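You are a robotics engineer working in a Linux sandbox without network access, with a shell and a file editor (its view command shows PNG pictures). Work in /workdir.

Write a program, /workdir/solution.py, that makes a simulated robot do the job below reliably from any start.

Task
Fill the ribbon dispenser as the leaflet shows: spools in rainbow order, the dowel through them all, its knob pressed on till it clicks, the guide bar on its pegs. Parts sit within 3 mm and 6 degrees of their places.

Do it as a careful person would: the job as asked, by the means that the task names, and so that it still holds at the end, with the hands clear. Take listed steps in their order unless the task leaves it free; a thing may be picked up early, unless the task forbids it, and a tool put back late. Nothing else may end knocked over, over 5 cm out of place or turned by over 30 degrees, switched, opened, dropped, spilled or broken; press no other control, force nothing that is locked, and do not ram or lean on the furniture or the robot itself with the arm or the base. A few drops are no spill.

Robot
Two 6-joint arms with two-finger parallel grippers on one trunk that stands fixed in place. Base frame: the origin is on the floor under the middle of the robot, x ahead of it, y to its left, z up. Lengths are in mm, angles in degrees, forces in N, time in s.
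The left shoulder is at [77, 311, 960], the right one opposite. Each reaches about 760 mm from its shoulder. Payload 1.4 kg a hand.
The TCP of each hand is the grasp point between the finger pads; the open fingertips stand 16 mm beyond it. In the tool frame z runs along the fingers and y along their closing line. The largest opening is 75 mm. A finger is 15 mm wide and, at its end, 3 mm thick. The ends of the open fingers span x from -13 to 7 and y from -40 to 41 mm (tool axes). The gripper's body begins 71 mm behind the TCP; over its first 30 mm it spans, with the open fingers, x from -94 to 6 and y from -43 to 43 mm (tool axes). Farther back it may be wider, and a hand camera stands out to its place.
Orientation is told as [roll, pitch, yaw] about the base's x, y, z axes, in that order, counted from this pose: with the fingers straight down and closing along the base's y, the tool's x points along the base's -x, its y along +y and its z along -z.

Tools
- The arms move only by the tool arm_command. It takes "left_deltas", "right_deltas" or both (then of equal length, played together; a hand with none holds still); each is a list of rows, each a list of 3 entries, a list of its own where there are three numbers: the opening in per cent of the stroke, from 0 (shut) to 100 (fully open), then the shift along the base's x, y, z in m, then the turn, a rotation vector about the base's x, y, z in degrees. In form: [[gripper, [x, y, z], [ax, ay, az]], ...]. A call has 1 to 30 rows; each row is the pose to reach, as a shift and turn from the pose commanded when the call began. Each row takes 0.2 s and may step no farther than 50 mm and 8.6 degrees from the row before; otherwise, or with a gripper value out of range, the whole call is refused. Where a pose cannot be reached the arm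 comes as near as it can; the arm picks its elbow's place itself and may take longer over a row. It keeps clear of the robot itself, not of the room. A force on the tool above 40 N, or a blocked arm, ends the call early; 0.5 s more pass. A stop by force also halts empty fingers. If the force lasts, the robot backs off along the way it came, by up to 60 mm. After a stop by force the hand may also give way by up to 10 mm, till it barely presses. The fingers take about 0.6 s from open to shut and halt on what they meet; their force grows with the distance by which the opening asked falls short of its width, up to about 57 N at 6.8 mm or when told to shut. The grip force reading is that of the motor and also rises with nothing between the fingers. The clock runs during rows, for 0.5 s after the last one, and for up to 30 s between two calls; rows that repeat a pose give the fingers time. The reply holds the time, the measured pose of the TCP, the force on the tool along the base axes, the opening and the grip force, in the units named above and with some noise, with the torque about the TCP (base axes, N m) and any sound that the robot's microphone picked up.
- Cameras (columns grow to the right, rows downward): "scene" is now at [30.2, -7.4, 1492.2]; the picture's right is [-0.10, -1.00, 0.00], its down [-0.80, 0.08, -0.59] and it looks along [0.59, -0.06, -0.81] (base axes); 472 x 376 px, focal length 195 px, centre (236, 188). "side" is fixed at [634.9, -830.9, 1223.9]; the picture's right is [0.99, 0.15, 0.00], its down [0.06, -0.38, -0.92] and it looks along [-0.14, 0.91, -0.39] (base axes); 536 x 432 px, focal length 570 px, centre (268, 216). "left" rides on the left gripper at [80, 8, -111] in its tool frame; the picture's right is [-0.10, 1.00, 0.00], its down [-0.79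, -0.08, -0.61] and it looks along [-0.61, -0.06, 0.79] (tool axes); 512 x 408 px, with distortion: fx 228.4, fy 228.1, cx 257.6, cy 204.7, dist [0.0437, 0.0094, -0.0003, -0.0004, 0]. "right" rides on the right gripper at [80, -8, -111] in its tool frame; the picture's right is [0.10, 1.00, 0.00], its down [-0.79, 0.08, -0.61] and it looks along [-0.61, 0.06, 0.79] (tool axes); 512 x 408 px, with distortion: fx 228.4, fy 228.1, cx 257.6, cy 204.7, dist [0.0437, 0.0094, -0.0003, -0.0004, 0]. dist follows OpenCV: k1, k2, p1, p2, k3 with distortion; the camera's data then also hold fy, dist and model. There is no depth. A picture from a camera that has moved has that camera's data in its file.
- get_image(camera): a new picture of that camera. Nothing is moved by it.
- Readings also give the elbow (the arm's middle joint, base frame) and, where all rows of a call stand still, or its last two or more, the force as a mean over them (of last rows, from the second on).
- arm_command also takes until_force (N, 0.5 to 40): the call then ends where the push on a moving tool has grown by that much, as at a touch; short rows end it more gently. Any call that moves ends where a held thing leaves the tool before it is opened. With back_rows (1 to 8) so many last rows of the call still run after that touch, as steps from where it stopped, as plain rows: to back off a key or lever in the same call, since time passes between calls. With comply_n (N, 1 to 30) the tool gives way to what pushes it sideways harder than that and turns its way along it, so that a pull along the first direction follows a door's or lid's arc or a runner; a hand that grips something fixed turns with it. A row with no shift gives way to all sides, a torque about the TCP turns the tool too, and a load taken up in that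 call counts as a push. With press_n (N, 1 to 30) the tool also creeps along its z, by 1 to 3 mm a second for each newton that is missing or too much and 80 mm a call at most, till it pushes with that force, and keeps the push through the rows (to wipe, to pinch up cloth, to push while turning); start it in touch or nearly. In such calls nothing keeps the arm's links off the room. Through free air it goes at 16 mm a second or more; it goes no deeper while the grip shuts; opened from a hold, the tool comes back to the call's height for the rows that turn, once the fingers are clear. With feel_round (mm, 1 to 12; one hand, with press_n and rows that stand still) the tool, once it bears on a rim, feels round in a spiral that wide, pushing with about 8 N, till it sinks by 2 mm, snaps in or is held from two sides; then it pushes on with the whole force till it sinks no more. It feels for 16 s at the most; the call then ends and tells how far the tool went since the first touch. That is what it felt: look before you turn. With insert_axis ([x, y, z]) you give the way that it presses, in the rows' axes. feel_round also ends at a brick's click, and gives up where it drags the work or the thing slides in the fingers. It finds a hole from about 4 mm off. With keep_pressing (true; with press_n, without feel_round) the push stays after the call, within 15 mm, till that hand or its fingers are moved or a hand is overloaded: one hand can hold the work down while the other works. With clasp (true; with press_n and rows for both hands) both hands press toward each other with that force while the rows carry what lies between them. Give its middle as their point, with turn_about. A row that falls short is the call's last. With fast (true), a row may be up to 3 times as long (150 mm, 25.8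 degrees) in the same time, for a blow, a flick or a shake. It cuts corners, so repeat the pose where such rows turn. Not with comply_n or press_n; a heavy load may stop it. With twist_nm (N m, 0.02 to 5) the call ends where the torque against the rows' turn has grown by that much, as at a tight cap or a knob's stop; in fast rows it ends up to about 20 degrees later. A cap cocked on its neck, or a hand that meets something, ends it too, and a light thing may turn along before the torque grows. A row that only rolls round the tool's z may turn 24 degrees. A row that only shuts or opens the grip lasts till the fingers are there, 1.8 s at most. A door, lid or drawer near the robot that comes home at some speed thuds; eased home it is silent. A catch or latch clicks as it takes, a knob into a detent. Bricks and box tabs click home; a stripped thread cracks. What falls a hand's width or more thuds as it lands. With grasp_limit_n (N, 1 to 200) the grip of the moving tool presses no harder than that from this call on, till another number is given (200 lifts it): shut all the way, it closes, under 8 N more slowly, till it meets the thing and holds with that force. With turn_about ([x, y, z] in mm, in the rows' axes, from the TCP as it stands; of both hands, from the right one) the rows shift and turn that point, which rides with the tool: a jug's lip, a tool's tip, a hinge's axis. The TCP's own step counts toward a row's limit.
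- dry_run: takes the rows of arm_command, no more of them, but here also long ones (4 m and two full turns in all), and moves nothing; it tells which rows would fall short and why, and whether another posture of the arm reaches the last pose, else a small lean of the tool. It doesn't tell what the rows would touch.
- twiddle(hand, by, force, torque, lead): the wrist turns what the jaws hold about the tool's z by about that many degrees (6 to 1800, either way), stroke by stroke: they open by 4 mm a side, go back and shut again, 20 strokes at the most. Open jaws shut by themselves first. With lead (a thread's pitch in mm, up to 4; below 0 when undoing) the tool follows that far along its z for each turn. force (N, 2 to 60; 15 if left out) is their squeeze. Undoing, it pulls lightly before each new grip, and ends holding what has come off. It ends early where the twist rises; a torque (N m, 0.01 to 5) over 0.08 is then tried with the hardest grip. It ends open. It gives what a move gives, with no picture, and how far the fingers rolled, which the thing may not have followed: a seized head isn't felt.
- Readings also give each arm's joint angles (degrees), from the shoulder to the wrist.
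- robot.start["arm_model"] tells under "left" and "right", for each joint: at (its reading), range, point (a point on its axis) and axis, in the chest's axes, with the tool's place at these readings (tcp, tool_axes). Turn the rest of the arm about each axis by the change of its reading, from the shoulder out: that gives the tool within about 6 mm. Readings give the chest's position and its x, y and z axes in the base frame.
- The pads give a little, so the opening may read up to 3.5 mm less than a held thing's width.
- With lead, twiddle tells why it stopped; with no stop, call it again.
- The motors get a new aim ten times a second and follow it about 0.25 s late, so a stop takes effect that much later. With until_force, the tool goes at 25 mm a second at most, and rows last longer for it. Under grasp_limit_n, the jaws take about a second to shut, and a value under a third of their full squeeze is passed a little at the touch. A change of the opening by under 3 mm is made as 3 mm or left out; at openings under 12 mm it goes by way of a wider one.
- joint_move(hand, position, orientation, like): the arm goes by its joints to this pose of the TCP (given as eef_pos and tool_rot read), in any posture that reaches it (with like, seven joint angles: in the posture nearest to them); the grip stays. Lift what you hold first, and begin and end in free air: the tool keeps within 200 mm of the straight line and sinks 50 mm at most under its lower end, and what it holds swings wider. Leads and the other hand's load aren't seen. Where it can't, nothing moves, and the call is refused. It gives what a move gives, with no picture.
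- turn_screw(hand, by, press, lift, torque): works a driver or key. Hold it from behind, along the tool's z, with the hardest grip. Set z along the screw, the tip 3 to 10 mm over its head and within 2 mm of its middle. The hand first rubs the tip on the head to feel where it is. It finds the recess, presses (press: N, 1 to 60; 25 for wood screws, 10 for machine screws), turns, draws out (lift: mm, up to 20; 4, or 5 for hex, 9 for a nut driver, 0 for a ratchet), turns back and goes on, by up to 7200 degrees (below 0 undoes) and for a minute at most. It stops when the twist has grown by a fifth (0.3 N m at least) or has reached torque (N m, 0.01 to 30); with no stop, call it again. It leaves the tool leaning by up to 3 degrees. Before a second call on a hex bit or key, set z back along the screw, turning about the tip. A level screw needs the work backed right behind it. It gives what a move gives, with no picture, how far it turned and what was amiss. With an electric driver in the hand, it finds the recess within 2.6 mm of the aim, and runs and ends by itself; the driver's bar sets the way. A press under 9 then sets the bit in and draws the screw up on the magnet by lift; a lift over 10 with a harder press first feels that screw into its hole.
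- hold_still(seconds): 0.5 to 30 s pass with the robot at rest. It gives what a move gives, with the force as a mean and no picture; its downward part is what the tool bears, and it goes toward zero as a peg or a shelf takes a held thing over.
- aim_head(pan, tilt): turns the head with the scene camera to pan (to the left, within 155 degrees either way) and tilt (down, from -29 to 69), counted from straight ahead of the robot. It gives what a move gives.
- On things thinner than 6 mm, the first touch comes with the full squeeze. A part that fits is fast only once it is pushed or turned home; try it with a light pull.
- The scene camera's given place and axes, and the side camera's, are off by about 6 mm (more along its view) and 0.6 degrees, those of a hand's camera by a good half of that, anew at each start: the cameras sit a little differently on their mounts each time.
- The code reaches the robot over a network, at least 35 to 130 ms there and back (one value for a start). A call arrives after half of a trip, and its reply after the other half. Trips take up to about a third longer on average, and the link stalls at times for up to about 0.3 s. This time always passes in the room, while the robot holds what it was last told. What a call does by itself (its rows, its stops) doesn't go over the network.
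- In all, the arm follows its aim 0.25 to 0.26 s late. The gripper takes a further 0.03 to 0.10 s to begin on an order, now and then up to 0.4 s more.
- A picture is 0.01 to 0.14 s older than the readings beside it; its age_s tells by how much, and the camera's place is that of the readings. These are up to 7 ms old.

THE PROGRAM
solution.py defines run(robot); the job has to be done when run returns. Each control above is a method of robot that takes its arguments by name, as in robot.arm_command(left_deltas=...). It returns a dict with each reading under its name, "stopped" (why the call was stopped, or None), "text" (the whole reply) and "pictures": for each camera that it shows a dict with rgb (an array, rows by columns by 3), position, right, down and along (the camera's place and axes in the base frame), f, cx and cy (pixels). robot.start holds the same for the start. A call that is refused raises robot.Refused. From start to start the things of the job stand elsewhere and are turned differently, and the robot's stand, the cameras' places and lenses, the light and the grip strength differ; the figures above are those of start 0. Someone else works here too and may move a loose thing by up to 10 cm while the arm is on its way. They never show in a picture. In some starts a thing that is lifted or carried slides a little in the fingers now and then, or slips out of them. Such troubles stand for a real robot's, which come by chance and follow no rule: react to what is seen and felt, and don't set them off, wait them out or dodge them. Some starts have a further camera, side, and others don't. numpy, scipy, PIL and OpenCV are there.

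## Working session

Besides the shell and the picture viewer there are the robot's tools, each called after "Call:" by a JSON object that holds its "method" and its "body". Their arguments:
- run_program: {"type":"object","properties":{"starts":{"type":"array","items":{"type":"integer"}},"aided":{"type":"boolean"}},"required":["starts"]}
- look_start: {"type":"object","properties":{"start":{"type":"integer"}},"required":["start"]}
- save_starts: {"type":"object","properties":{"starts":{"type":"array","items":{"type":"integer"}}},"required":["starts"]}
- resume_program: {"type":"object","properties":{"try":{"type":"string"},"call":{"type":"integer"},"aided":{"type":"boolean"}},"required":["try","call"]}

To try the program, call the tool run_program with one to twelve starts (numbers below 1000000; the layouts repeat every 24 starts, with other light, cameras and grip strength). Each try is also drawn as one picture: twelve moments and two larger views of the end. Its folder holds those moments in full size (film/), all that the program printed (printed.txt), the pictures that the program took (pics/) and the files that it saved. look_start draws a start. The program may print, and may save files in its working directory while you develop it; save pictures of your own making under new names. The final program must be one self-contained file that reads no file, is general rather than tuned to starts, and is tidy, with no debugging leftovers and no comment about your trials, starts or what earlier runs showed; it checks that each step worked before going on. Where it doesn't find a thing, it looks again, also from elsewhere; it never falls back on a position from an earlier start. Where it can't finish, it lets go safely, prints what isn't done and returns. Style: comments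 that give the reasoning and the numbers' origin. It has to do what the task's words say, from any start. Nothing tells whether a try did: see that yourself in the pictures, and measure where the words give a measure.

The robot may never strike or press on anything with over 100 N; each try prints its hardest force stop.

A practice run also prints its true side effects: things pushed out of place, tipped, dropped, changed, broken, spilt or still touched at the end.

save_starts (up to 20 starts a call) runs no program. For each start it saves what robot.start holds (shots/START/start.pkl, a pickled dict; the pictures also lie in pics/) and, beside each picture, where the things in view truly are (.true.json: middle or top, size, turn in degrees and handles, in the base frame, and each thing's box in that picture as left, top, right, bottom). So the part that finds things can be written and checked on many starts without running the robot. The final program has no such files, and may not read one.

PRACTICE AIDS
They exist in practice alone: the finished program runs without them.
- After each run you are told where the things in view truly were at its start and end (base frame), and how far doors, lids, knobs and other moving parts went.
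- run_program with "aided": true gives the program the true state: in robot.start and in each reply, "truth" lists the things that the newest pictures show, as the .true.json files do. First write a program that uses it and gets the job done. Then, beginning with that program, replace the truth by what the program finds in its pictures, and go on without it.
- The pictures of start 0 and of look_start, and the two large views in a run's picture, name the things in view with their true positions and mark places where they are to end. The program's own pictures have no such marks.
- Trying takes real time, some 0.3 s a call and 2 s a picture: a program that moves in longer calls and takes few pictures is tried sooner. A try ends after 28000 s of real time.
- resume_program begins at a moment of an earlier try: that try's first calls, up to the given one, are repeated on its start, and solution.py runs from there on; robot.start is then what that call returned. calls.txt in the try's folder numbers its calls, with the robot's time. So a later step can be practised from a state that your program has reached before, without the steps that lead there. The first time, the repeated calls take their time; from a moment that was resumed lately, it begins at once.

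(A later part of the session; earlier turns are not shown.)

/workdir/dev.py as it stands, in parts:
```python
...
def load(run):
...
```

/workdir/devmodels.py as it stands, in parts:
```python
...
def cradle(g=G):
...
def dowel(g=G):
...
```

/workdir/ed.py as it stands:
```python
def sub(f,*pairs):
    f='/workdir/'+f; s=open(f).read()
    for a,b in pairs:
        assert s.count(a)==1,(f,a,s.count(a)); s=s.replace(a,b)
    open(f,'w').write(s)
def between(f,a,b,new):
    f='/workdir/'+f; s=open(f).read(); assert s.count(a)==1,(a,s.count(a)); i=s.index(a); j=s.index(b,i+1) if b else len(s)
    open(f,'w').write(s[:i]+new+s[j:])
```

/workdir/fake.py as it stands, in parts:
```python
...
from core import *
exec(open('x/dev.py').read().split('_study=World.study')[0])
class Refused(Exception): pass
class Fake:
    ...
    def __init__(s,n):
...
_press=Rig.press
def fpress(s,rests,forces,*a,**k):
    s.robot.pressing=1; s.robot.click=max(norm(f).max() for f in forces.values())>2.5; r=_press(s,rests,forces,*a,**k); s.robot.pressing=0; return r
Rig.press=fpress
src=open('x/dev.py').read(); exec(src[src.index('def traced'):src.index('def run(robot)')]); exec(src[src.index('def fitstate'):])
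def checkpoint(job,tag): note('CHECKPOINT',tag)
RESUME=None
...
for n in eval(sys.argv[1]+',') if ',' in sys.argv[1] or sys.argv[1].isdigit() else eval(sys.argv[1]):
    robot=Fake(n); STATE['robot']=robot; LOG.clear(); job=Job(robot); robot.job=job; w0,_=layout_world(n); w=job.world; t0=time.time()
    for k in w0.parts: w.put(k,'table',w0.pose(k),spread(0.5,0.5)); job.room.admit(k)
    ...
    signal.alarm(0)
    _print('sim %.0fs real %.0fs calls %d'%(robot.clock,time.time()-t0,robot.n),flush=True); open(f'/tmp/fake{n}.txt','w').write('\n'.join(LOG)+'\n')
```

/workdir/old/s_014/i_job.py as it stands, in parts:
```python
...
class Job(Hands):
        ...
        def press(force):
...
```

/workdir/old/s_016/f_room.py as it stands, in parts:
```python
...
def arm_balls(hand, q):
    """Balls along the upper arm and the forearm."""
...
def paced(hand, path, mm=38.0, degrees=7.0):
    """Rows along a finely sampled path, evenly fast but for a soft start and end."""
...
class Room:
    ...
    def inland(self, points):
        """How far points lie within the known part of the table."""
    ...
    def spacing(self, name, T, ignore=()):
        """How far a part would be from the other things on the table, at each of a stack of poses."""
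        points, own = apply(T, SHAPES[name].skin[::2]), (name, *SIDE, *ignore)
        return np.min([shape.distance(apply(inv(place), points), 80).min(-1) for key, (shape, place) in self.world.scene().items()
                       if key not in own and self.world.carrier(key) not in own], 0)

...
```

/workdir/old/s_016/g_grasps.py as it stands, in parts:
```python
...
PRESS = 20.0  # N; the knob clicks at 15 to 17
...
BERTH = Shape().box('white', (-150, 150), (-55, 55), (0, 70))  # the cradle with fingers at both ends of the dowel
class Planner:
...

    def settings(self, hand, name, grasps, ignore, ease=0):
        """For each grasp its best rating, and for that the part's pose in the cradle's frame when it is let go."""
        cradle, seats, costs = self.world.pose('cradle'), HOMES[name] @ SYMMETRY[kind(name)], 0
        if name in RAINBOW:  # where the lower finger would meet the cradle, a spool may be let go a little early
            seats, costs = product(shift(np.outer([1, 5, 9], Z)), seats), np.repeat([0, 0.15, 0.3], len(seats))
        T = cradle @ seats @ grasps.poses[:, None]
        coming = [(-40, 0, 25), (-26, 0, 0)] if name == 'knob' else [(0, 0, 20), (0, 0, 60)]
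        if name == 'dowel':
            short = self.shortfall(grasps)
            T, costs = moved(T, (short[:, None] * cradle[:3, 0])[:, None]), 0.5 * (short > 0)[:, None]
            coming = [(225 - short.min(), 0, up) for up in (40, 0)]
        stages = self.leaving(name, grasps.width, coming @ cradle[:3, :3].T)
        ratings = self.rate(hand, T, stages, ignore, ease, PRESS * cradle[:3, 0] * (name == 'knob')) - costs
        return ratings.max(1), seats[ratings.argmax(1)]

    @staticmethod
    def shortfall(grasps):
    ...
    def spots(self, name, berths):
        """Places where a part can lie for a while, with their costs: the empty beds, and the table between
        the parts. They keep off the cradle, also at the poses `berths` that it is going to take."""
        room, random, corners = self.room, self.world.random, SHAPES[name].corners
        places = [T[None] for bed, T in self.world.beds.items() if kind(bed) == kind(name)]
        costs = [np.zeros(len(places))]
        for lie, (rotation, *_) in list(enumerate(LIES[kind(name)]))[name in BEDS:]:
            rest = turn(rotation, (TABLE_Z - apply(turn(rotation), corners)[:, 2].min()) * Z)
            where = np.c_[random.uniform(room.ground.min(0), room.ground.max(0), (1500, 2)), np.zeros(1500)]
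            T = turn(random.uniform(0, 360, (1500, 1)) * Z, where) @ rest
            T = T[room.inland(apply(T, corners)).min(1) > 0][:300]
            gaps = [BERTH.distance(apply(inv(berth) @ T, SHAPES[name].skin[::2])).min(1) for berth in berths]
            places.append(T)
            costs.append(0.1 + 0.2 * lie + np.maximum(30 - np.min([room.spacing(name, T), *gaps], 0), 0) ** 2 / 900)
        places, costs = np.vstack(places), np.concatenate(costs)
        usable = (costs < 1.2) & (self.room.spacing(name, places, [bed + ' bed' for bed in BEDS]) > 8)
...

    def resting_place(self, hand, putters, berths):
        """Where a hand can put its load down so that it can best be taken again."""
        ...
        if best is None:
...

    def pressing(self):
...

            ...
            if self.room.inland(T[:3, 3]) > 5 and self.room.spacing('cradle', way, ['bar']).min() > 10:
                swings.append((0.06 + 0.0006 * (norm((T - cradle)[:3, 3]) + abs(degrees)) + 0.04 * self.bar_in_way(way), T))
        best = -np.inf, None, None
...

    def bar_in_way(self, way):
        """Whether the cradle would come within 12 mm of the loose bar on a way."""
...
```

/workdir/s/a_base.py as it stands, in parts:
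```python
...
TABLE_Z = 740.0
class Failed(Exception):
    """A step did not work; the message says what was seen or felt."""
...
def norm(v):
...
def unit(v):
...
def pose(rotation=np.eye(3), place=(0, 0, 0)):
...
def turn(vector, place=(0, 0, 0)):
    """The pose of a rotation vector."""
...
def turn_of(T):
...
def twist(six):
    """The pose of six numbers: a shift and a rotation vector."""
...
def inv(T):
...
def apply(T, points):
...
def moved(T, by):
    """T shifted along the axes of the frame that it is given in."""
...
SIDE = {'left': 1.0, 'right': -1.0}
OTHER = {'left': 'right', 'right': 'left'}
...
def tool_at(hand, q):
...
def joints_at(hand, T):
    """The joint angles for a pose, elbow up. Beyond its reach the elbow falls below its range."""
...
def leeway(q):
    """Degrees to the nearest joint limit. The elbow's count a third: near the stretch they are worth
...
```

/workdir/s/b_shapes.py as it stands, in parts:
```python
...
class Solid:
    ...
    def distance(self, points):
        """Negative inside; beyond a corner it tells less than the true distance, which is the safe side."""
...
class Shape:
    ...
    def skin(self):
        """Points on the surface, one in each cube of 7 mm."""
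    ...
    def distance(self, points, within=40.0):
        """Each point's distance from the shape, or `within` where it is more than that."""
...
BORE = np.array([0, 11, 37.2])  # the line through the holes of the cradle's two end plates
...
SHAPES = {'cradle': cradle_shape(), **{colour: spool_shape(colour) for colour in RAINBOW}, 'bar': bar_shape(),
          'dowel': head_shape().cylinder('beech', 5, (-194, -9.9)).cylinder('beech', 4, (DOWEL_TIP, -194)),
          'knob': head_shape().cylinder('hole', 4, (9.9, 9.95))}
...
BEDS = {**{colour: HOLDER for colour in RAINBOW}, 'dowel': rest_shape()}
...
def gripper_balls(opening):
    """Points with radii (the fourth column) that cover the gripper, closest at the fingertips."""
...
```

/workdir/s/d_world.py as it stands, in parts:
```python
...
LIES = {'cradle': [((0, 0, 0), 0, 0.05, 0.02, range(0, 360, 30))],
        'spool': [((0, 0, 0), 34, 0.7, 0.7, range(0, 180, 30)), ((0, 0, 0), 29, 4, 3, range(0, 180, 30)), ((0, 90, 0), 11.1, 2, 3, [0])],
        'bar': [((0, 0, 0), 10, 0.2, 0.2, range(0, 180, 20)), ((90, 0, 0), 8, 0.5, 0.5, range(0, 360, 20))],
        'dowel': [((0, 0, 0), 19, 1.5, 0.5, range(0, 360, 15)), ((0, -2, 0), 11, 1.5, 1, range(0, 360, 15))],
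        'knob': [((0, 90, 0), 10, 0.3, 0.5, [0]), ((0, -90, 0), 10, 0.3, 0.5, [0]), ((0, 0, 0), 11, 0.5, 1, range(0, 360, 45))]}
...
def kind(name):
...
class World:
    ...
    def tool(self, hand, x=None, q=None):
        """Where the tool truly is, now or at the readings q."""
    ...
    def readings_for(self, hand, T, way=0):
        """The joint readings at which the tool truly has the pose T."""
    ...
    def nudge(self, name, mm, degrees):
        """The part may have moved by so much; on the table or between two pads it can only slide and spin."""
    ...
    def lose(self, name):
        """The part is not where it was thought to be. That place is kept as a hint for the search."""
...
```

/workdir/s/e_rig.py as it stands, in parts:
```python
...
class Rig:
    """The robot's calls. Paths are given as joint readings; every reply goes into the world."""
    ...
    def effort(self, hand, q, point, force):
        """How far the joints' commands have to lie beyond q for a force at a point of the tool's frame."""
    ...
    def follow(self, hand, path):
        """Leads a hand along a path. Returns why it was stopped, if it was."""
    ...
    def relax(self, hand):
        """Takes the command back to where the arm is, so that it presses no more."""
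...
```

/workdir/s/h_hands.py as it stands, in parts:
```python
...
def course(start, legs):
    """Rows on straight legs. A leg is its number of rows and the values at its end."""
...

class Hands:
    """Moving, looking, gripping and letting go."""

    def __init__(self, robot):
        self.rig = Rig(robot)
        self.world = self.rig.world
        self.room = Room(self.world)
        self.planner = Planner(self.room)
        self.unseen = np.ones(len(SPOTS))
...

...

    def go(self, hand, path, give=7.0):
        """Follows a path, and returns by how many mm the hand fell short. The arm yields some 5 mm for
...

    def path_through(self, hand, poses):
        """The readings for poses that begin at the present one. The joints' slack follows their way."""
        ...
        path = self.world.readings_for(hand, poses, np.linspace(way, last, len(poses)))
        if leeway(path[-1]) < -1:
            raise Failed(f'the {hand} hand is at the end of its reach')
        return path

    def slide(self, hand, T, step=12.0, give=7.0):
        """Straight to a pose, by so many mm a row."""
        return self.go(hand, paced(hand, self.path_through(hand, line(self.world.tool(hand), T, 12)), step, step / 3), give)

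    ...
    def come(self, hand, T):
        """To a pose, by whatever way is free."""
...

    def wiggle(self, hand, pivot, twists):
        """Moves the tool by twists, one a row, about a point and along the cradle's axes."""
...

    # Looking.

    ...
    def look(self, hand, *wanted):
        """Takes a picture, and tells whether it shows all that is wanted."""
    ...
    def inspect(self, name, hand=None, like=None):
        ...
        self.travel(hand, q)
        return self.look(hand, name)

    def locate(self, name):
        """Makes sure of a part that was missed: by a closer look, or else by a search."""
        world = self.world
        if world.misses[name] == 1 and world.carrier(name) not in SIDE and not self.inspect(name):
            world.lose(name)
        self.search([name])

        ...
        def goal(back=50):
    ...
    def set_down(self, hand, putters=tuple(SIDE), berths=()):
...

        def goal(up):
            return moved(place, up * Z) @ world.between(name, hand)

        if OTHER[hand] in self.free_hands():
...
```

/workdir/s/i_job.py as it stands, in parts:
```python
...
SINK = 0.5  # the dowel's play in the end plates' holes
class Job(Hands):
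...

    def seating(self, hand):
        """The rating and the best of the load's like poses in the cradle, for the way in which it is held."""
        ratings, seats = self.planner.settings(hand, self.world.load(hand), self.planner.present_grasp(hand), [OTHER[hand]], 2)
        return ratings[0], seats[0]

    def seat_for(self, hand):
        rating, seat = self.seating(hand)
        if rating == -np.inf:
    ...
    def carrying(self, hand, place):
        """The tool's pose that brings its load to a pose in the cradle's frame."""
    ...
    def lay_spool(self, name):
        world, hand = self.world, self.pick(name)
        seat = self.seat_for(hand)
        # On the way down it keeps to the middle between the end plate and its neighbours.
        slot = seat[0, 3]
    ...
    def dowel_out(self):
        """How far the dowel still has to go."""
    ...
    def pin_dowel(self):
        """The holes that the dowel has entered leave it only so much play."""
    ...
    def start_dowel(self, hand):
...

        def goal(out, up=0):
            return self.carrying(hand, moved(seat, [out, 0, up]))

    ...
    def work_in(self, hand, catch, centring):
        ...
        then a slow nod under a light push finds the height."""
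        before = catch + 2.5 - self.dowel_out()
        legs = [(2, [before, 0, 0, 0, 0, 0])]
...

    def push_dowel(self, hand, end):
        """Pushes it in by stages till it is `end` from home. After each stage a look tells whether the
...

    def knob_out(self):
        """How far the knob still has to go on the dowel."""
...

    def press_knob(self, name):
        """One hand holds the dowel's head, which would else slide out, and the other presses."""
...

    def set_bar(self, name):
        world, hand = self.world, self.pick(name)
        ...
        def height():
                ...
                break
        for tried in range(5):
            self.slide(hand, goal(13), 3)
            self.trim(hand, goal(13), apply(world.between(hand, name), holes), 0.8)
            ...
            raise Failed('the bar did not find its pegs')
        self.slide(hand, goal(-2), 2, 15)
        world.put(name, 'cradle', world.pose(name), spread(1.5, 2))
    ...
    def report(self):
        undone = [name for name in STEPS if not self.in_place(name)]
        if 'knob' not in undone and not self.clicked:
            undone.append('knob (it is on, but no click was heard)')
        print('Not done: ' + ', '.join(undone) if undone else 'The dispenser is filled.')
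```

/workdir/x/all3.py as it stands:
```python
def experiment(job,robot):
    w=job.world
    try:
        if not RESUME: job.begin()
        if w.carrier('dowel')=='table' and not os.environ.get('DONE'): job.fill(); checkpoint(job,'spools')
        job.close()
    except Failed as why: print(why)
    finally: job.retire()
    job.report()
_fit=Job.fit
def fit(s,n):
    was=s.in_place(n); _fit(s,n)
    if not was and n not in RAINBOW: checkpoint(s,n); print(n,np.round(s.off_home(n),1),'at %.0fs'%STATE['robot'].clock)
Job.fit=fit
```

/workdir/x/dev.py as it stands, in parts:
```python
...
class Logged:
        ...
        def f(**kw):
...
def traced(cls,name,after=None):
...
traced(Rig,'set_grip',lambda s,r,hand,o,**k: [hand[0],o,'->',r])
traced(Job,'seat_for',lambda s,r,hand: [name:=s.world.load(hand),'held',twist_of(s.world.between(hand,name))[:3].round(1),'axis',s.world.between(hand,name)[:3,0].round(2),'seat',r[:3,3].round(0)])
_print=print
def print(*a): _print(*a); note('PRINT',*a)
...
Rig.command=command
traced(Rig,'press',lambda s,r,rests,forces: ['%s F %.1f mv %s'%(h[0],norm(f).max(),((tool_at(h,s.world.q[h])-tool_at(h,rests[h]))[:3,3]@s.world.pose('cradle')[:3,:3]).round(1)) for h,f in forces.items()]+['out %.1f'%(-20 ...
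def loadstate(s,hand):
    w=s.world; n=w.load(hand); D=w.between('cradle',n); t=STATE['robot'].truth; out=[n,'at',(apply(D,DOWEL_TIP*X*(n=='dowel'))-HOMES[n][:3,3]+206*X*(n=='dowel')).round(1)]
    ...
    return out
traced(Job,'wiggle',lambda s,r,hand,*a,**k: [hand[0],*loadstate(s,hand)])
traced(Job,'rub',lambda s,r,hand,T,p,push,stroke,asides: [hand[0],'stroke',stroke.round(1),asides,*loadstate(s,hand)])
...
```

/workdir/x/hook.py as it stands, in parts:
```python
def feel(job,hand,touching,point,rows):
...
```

```bash
cd /workdir; export OMP_NUM_THREADS=1; cat > /tmp/q.py <<'E'
from ed import *
sub('s/f_room.py',('apply(T, SHAPES[name].skin), (name, *SIDE','apply(T, SHAPES[name].skin[::2]), (name, *SIDE'))
between('s/g_grasps.py',"        places = [T[None] for bed, T in self.world.beds","    def resting_place",'''        beds = np.reshape([T for bed, T in self.world.beds.items() if kind(bed) == kind(name)], (-1, 4, 4))
        places = [beds[room.spacing(name, beds, [bed + ' bed' for bed in BEDS]) > 8]]
        costs = [np.zeros(len(places[0]))]
        for lie, (rotation, *_) in list(enumerate(LIES[kind(name)]))[name in BEDS:]:
            rest = turn(rotation, (TABLE_Z - apply(turn(rotation), corners)[:, 2].min()) * Z)
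            where = np.c_[random.uniform(room.ground.min(0), room.ground.max(0), (4000, 2)), np.zeros(4000)]
            T = turn(random.uniform(0, 360, (4000, 1)) * Z, where) @ rest
            T = T[room.inland(apply(T, corners)).min(1) > -15][:900 if name in ('bar', 'dowel') else 300]
            gap = np.min([room.spacing(name, T), *(8 + BERTH.distance(apply(inv(berth) @ T, SHAPES[name].skin[::4])).min(1) for berth in berths)], 0)
            places.append(T[gap > 8])
            costs.append(0.1 + 0.2 * lie + np.maximum(30 - gap[gap > 8], 0) ** 2 / 900)
        return np.vstack(places), np.concatenate(costs)

''')
sub('s/g_grasps.py',
('0.04 * self.bar_in_way(way)','0.08 * self.bar_in_way(way)'),
("    def settings(self, hand, name, grasps, ignore, ease=0):\n        \"\"\"For each grasp its best rating, and for that the part's pose in the cradle's frame when it is let go.\"\"\"",
 "    def settings(self, hand, name, grasps, ignore, ease=0, turning=0):\n        \"\"\"For each grasp its best rating, and for that the part's pose in the cradle's frame when it is let go.\n        `turning` is the cost of each degree by which the hand would have to turn.\"\"\""),
("PRESS * cradle[:3, 0] * (name == 'knob')) - costs\n","PRESS * cradle[:3, 0] * (name == 'knob')) - costs\n        if turning:\n            ratings -= turning * norm(turn_of(inv(self.world.tool(hand)) @ T))\n"))

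between('s/h_hands.py','    def go(self','    def path_through','''    def check_grips(self):
        for hand in SIDE:
            if (load := self.world.load(hand)) and self.world.opening[hand] < 3:
                self.world.lose(load)
                raise Failed(f'the {load} slipped out of the {hand} hand')

    def go(self, hand, path, give=7.0):
        """Follows a path. The arm yields some 5 mm for each newton, so if it comes to rest
        more than `give` mm short, it has met something."""
        give += 12 * (self.rig.adrift[hand] == 3)
        for rows in (path, path[-1:]):
            stopped = self.rig.follow(hand, rows)
            self.check_grips()
            if stopped:
                raise Failed(f'the {hand} hand was stopped ({stopped})')
            short = norm((tool_at(hand, path[-1]) - tool_at(hand, self.world.q[hand]))[:3, 3])
            if short < give:
                return
        self.rig.relax(hand)
        raise Failed(f'the {hand} hand was held up {short:.0f} mm short')

''')
sub('s/h_hands.py',
("        if leeway(path[-1]) < -1:\n","        if leeway(path).min() < min(leeway(path[0]), 0) - 1:\n"),
("        return self.go(hand, paced(hand, self.path_through(hand, line","        self.go(hand, paced(hand, self.path_through(hand, line"))
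between('s/h_hands.py','    def wiggle(self','    # Looking.','''    def feel(self, hand, zero, point, rows):
        """Moves the load in touch with the work. A row is a shift from the tool's pose `zero`, a turn about a point
        of the load, and that point's push, all in the cradle's axes. A hand that holds the dowel pushes against it."""
        world, other, axes = self.world, OTHER[hand], self.world.pose('cradle')[:3, :3]
        point, rows = apply(world.between(hand, world.load(hand)), point), rows[[*range(len(rows)), -1]]
        frame, forces = pose(axes, apply(zero, point)), rows[:, 6:] @ axes.T
        pushes = {hand: (self.path_through(hand, frame @ twist(rows[:, :6]) @ inv(frame) @ zero), point, forces)}
        if world.load(other) == 'dowel':
            pushes[other] = np.tile(world.q[other], (len(rows), 1)), world.between(other, 'dowel')[:3, 3], -forces
        self.rig.press(pushes)
        self.check_grips()

    def feel_through(self, hand, zero, point, legs):
        """The same on straight legs from where the hand is."""
        here = (self.world.tool(hand) - zero)[:3, 3] @ self.world.pose('cradle')[:3, :3]
        self.feel(hand, zero, point, course(row(here), legs))

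    def rub(self, hand, touching, point, push, stroke, asides):
        """Draws a point of the load to and fro over a hole under a light push, each stroke so many mm aside.
        At the tool's pose `touching` it would just enter."""
        side = unit(np.cross(push, stroke))
        ends = [end * (-1) ** i * stroke + aside * side for i, aside in enumerate(asides) for end in (-1, 1)]
        self.feel_through(hand, touching, point, [(count, row(end, push=push)) for count, end in zip([4, 6, 1, 6, 1, 6], ends)] + [(3, row(push=push))])

    def hook(self, hand, touching, point, push, drag):
        """Puts the load's hole over a pin that it fits closely. Tilted, the hole's rim is drawn onto the pin,
        catches there and centres itself from up to 3 mm aside; then the load is set straight."""
        world, ahead = self.world, unit(push)
        frame = pose(world.pose('cradle')[:3, :3], apply(touching @ world.between(hand, world.load(hand)), point))
        tilts = np.outer([15, 12, 9, 6], np.cross(ahead, drag))
        room = leeway(world.readings_for(hand, frame @ turn(tilts, -4 * ahead) @ inv(frame) @ touching))
        tilt = tilts[np.argmax(np.minimum(room, 2))]
        caught = row(ahead + 4 * drag, tilt, push)
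        self.feel_through(hand, touching, point, [(5, row(-4 * ahead - 4 * drag, tilt)), (4, row(-4 * drag, tilt, push)), (1, row(-4 * drag, tilt, push)),
                                                  (8, caught), (2, caught), (7, row(2 * ahead + 2 * drag, push=1.25 * push))])

''')
sub('s/h_hands.py',
('''class Hands:''','''def row(by=0 * Z, spin=0 * Z, push=0 * Z):
    return np.hstack([by, spin, push])


class Hands:'''))

sub('s/i_job.py',
('''    def seating(self, hand):''','''    def seating(self, hand, turning=0):'''),
('''[OTHER[hand]], 2)
        return ratings[0]''','''[OTHER[hand]], 2, turning)
        return ratings[0]'''),
('''    def seat_for(self, hand):
        rating, seat = self.seating(hand)''','''    def seat_for(self, hand, turning=0):
        rating, seat = self.seating(hand, turning)'''),
('''        seat = self.seat_for(hand)
        self.slide(hand, goal(aside, BORE[2] + 25))''','''        seat = self.seat_for(hand, 0.01)  # now that the grip has been seen
        if norm(turn_of(inv(world.tool(hand)) @ goal())) > 20:
            self.come(hand, goal())
        self.slide(hand, goal(aside, BORE[2] + 25))'''))
between('s/i_job.py',"        before = catch + 2.5 - self.dowel_out()","    def push_dowel",'''        before, grip = (catch + 2.5 - self.dowel_out()) * X, self.world.between('dowel', hand)[:3, 3]
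        sways = [(2, row(before, (-1) ** i * sway * Z)) for i, sway in enumerate(np.arange(2.4, 0.7, -0.2))] * centring
        nod = [(4, row(before - 5 * X, -1.2 * Y)), (11, row(before - 7 * X, 1.2 * Y)), (11, row(before - 8.5 * X, -1.2 * Y)), (3, row(before - 9.5 * X))]
        rows, start = course(row(), [(2, row(before)), *sways, (2, row(before)), *nod]), self.world.tool(hand)
        for part in np.split(rows, [-29]):
            self.feel(hand, start, grip, part)

''')
between('s/i_job.py',"    def knob_out(self)","    def press_knob",'''    def knob_out(self, hand):
        """How far the knob still has to go on the dowel. Each hand sees how its part stands to the cradle."""
        self.look(hand, 'knob', 'cradle')
        self.look(OTHER[hand], 'cradle')
        return -204 - self.world.between('dowel', 'knob')[0, 3]

    def squeeze(self, hand, force):
        """Both hands push toward each other and ease off again. That takes one call, since an arm that still
        presses hard at a call's end counts as blocked."""
        count, push = int(force / 2) + 2, row(push=force * X)
        self.feel_through(hand, self.world.tool(hand), 10 * X, [(count, push), (2, push), (count // 2 + 1, row())])

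    def clicked(self):
        return 'snap' in self.rig.heard or 'click' in self.rig.heard

    def slip_knob_on(self, hand, goal):
        """Once on the tip the knob goes to within 7 mm of home under 3 N and a wobble; off it, it stays 12 mm out."""
        world, phases = self.world, np.arange(16) * np.pi / 4
        wobble = course(row(3 * X, push=1.5 * X), [(16, row(6 * X, push=3 * X)), (3, row(6 * X))])
        wobble[:16, 4:6] = np.linspace(3, 1, 16)[:, None] * np.c_[np.cos(phases), np.sin(phases)]
        for aside in (0, 0, 2.5, -2.5, 4.5, -4.5):
            self.slide(hand, goal(18), 4, 15)
            self.look(hand, 'knob', 'cradle')
            self.pin_dowel()
            touching = goal(12, 0, aside)
            self.hook(hand, touching, 10 * X, 1.2 * X, -Z)
            self.feel(hand, touching, 10 * X, wobble)
            world.nudge('cradle', 1, 0.5)
            if self.knob_out(hand) < 8.5:
                return
            world.nudge('knob', 1, 2)
        raise Failed('the knob did not find the tip')

''')
sub('s/i_job.py',
('''        def goal(out, up=0):
            return self.carrying(hand, moved(seat, [-out, 0, up - SINK]))''','''        def goal(out, up=0, aside=0):
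            return self.carrying(hand, moved(seat, [-out, aside, up - SINK]))'''),
('''            self.look(hand, name)
            self.slip_knob_on(hand, goal)
            for force in (PRESS, 1.25 * PRESS, 1.5 * PRESS):
                if self.clicked or self.squeeze(hand, force):
                    break
            if not self.clicked and self.knob_out() > 4:
''','''            self.look(hand, name)
            self.rig.heard = ''
            self.slip_knob_on(hand, goal)
            for force in (PRESS, 1.25 * PRESS, 1.5 * PRESS):
                if not self.clicked():
                    self.squeeze(hand, force)
            if not self.clicked() and self.knob_out(hand) > 3:
'''),
('''    def __init__(self, robot):
        super().__init__(robot)
        self.clicked = False

''',''),
("not in undone and not self.clicked:","not in undone and not self.clicked():"))
between('s/i_job.py',"        for tried in range(5):\n            self.slide(hand, goal(13), 3)","        self.slide(hand, goal(-2)",'''        for aside in (0, 0, 2.5, -2.5, 4, -4):
            self.slide(hand, goal(15), 3, 15)
            self.look(hand, name)
            self.hang_bar(hand, goal(9.7, aside))
            world.nudge('cradle', 2, 1)
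            self.look(hand, name)
            if height() < 6.5:
                break
        else:
            raise Failed('the bar did not find its pegs')
''')
sub('s/i_job.py',
('''        def goal(up):
            return self.carrying(hand, moved(seat, up * Z))
''','''        def goal(up, aside=0):
            return self.carrying(hand, moved(seat, [aside, 0, up]))
'''),
('''    def set_bar(self, name):''','''    def hang_bar(self, hand, touching):
        """Its top tilts away from the spools. A rocking that dies away then works both holes down."""
        rocking = [(2, row(-(3 + i / 2) * Z, (-1) ** i * (1 - i / 10) * np.array([3, 0.7, 0.7]), -1.5 * Z)) for i in range(8)]
        self.hook(hand, touching, -10 * Z, -1.2 * Z, Y)
        self.feel(hand, touching, -10 * Z, course(row(2 * (Y - Z), push=-1.5 * Z), rocking + [(3, row(-6 * Z))]))

    def set_bar(self, name):'''))

between('x/dev.py',"traced(Rig,'press'","def loadstate","")
sub('x/dev.py',("traced(Job,'wiggle',","traced(Job,'knob_out',lambda s,r,hand: ['%.1f'%r,*loadstate(s,hand)])\ntraced(Job,'hook',lambda s,r,hand,*a,**k: [hand[0],*loadstate(s,hand)])\ntraced(Job,'hang_bar',lambda s,r,hand,*a,**k: [hand[0],*loadstate(s,hand)])\ntraced(Job,'work_in',"),
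("lambda s,r,hand: [name:=","lambda s,r,hand,*a: [name:="))
between('fake.py',"def fpress","Rig.press=fpress",'''def fpress(s,pushes):
    s.robot.click=max(norm(f[2]).max() for f in pushes.values())>10; _press(s,{h:(p[0],p[1],0*p[2]) for h,p in pushes.items()})
    _e=[leeway(p[0]+s.effort(h,*p)).min() for h,p in pushes.items()]
    if min(_e)<0: print('press leeway',np.round(_e,1),[s.world.load(h) for h in pushes])
''')
sub('fake.py',("def checkpoint(job,tag)",'''WALLS=pickle.load(open('walls.pkl','rb')); _cmd=Rig.command
def fcmd(s,aims,ways):
    u,o=WALLS[STATE['n']]
    for h,T in aims.items():
        g=gripper_balls(s.world.opening[h]); d=min((apply(T,g[:,:3])@u-o-g[:,3]).min(),(arm_balls(h,joints_at(h,T))[:,2:]@u-o-45).min())
        if s.robot.n>3: STATE['wall']=min(STATE['wall'],d)
    return _cmd(s,aims,ways)
Rig.command=fcmd
def checkpoint(job,tag)'''),("robot=Fake(n); ","robot=Fake(n); STATE.update(n=n,wall=999); "),("calls %d'%(robot.clock,time.time()-t0,robot.n)","calls %d wall %.0f'%(robot.clock,time.time()-t0,robot.n,STATE['wall'])"))
E
python3 - < /tmp/q.py; (T=300 python3 fake.py 18,2,4,6,7,16,17,23,20,12,9,5 x/all3.py > /tmp/fa.txt 2>&1 &) ; T=300 timeout 560 python3 fake.py 8,0,1,3,10,11,13,14,15,19,21,22 x/all3.py > /tmp/fb.txt 2>&1; cat /tmp/fa.txt /tmp/fb.txt | grep -v "^dowel \[\|^knob \[\|^bar \[" | tr '\n' ' ' | sed 's/--- /\n/g; s/The dispenser is filled./OK/g' | cut -c1-400
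```

```text
layout 18 knob: no grasp serves to put the knob in knob: no grasp serves to put the knob in knob: no grasp serves to put the knob in hand, q, self.way[hand], x))            ~~~~~~~~~^^^^^^^^^   File "/workdir/s/d_world.py", line 74, in foot     return shift(FOOT[hand]) @ twist(x[..., self.at[hand, 'foot']]) @ shift(-FOOT[hand])                                                                       
layout 2 OK sim 600s real 65s calls 275 wall 50 
layout 4 OK sim 653s real 80s calls 295 wall 57 
layout 6 dowel: no grasp for the dowel's head dowel: no grasp for the dowel's head dowel: no grasp for the dowel's head dowel: no grasp for the dowel's head dowel: no grasp for the dowel's head dowel: no grasp for the dowel's head dowel: no grasp for the dowel's head dowel: given up Not done: dowel, knob, bar sim 292s real 37s calls 139 wall 132 
layout 7 OK sim 519s real 57s calls 230 wall 153 
layout 8 OK sim 530s real 59s calls 237 wall 85 
layout 0 OK sim 518s real 56s calls 235 wall 75 
layout 1 OK sim 524s real 65s calls 232 wall 85 
layout 3 OK sim 504s real 62s calls 228 wall 102 
layout 10 OK sim 523s real 57s calls 234 wall 90 
layout 11 OK sim 518s real 61s calls 233 wall 10 
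layout 13 OK sim 525s real 61s calls 236 wall 91 
layout 14 OK sim 510s real 59s calls 233 wall 72 
layout 15 OK sim 529s real 67s calls 240 wall 79 
```

```bash
cd /workdir; cat /tmp/fa.txt /tmp/fb.txt | cut -c1-220; ps aux | grep fake | head; wc -l s/*
```

```text
--- layout 18
dowel [1.1 0. ] at 356s
knob: no grasp serves to put the knob in
knob: no grasp serves to put the knob in
knob: no grasp serves to put the knob in
hand, q, self.way[hand], x))
           ~~~~~~~~~^^^^^^^^^
  File "/workdir/s/d_world.py", line 74, in foot
    return shift(FOOT[hand]) @ twist(x[..., self.at[hand, 'foot']]) @ shift(-FOOT[hand])
                                                                      ~~~~~^^^^^^^^^^^^^
  File "/workdir/s/a_base.py", line 46, in shift
    def shift(place):
    
  File "/workdir/fake.py", line 60, in alarm
    def alarm(*a): raise TimeoutError()
                   ^^^^^^^^^^^^^^^^^^^^
TimeoutError

sim 810s real 319s calls 396 wall 88
--- layout 2
dowel [1.1 0. ] at 347s
knob [0. 0.] at 497s
bar [2. 0.] at 590s
The dispenser is filled.
sim 600s real 65s calls 275 wall 50
--- layout 4
dowel [1.1 0. ] at 388s
knob [0. 0.] at 544s
bar [2. 0.] at 645s
The dispenser is filled.
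sim 653s real 80s calls 295 wall 57
--- layout 6
dowel: no grasp for the dowel's head
dowel: no grasp for the dowel's head
dowel: no grasp for the dowel's head
dowel: no grasp for the dowel's head
dowel: no grasp for the dowel's head
dowel: no grasp for the dowel's head
dowel: no grasp for the dowel's head
dowel: given up
Not done: dowel, knob, bar
sim 292s real 37s calls 139 wall 132
--- layout 7
dowel [1.1 0. ] at 352s
knob [0. 0.] at 449s
bar [2. 0.] at 510s
The dispenser is filled.
sim 519s real 57s calls 230 wall 153
--- layout 16
dowel [1.1 0. ] at 356s
knob [0. 0.] at 504s
bar [2. 0.] at 597s
The dispenser is filled.
sim 608s real 69s calls 277 wall 108
--- layout 8
dowel [1.1 0. ] at 362s
knob [0. 0.] at 457s
bar [2. 0.] at 519s
The dispenser is filled.
sim 530s real 59s calls 237 wall 85
--- layout 0
dowel [1.1 0. ] at 356s
knob [0. 0.] at 442s
bar [2. 0.] at 508s
The dispenser is filled.
sim 518s real 56s calls 235 wall 75
--- layout 1
dowel [1.1 0. ] at 355s
knob [0. 0.] at 443s
bar [2. 0.] at 510s
The dispenser is filled.
sim 524s real 65s calls 232 wall 85
--- layout 3
dowel [1.1 0. ] at 351s
knob [0. 0.] at 435s
bar [2. 0.] at 497s
The dispenser is filled.
sim 504s real 62s calls 228 wall 102
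--- layout 10
dowel [1.1 0. ] at 366s
knob [0. 0.] at 454s
bar [2. 0.] at 512s
The dispenser is filled.
sim 523s real 57s calls 234 wall 90
--- layout 11
dowel [1.1 0. ] at 360s
knob [0. 0.] at 445s
bar [2. 0.] at 508s
The dispenser is filled.
sim 518s real 61s calls 233 wall 10
--- layout 13
dowel [1.1 0. ] at 364s
knob [0. 0.] at 452s
bar [2. 0.] at 514s
The dispenser is filled.
sim 525s real 61s calls 236 wall 91
--- layout 14
dowel [1.1 0. ] at 361s
knob [0. 0.] at 448s
bar [2. 0.] at 503s
The dispenser is filled.
sim 510s real 59s calls 233 wall 72
--- layout 15
dowel [1.1 0. ] at 331s
knob [0. 0.] at 464s
bar [2. 0.] at 521s
The dispenser is filled.
sim 529s real 67s calls 240 wall 79
agent     7046  0.0  0.0   4320  2628 ?        S    15:07   0:00 grep fake
   186 s/a_base.py
   243 s/b_shapes.py
   128 s/c_picture.py
   466 s/d_world.py
   119 s/e_rig.py
   168 s/f_room.py
   189 s/g_grasps.py
   378 s/h_hands.py
   472 s/i_job.py
    13 s/z_run.py
  2362 total
```

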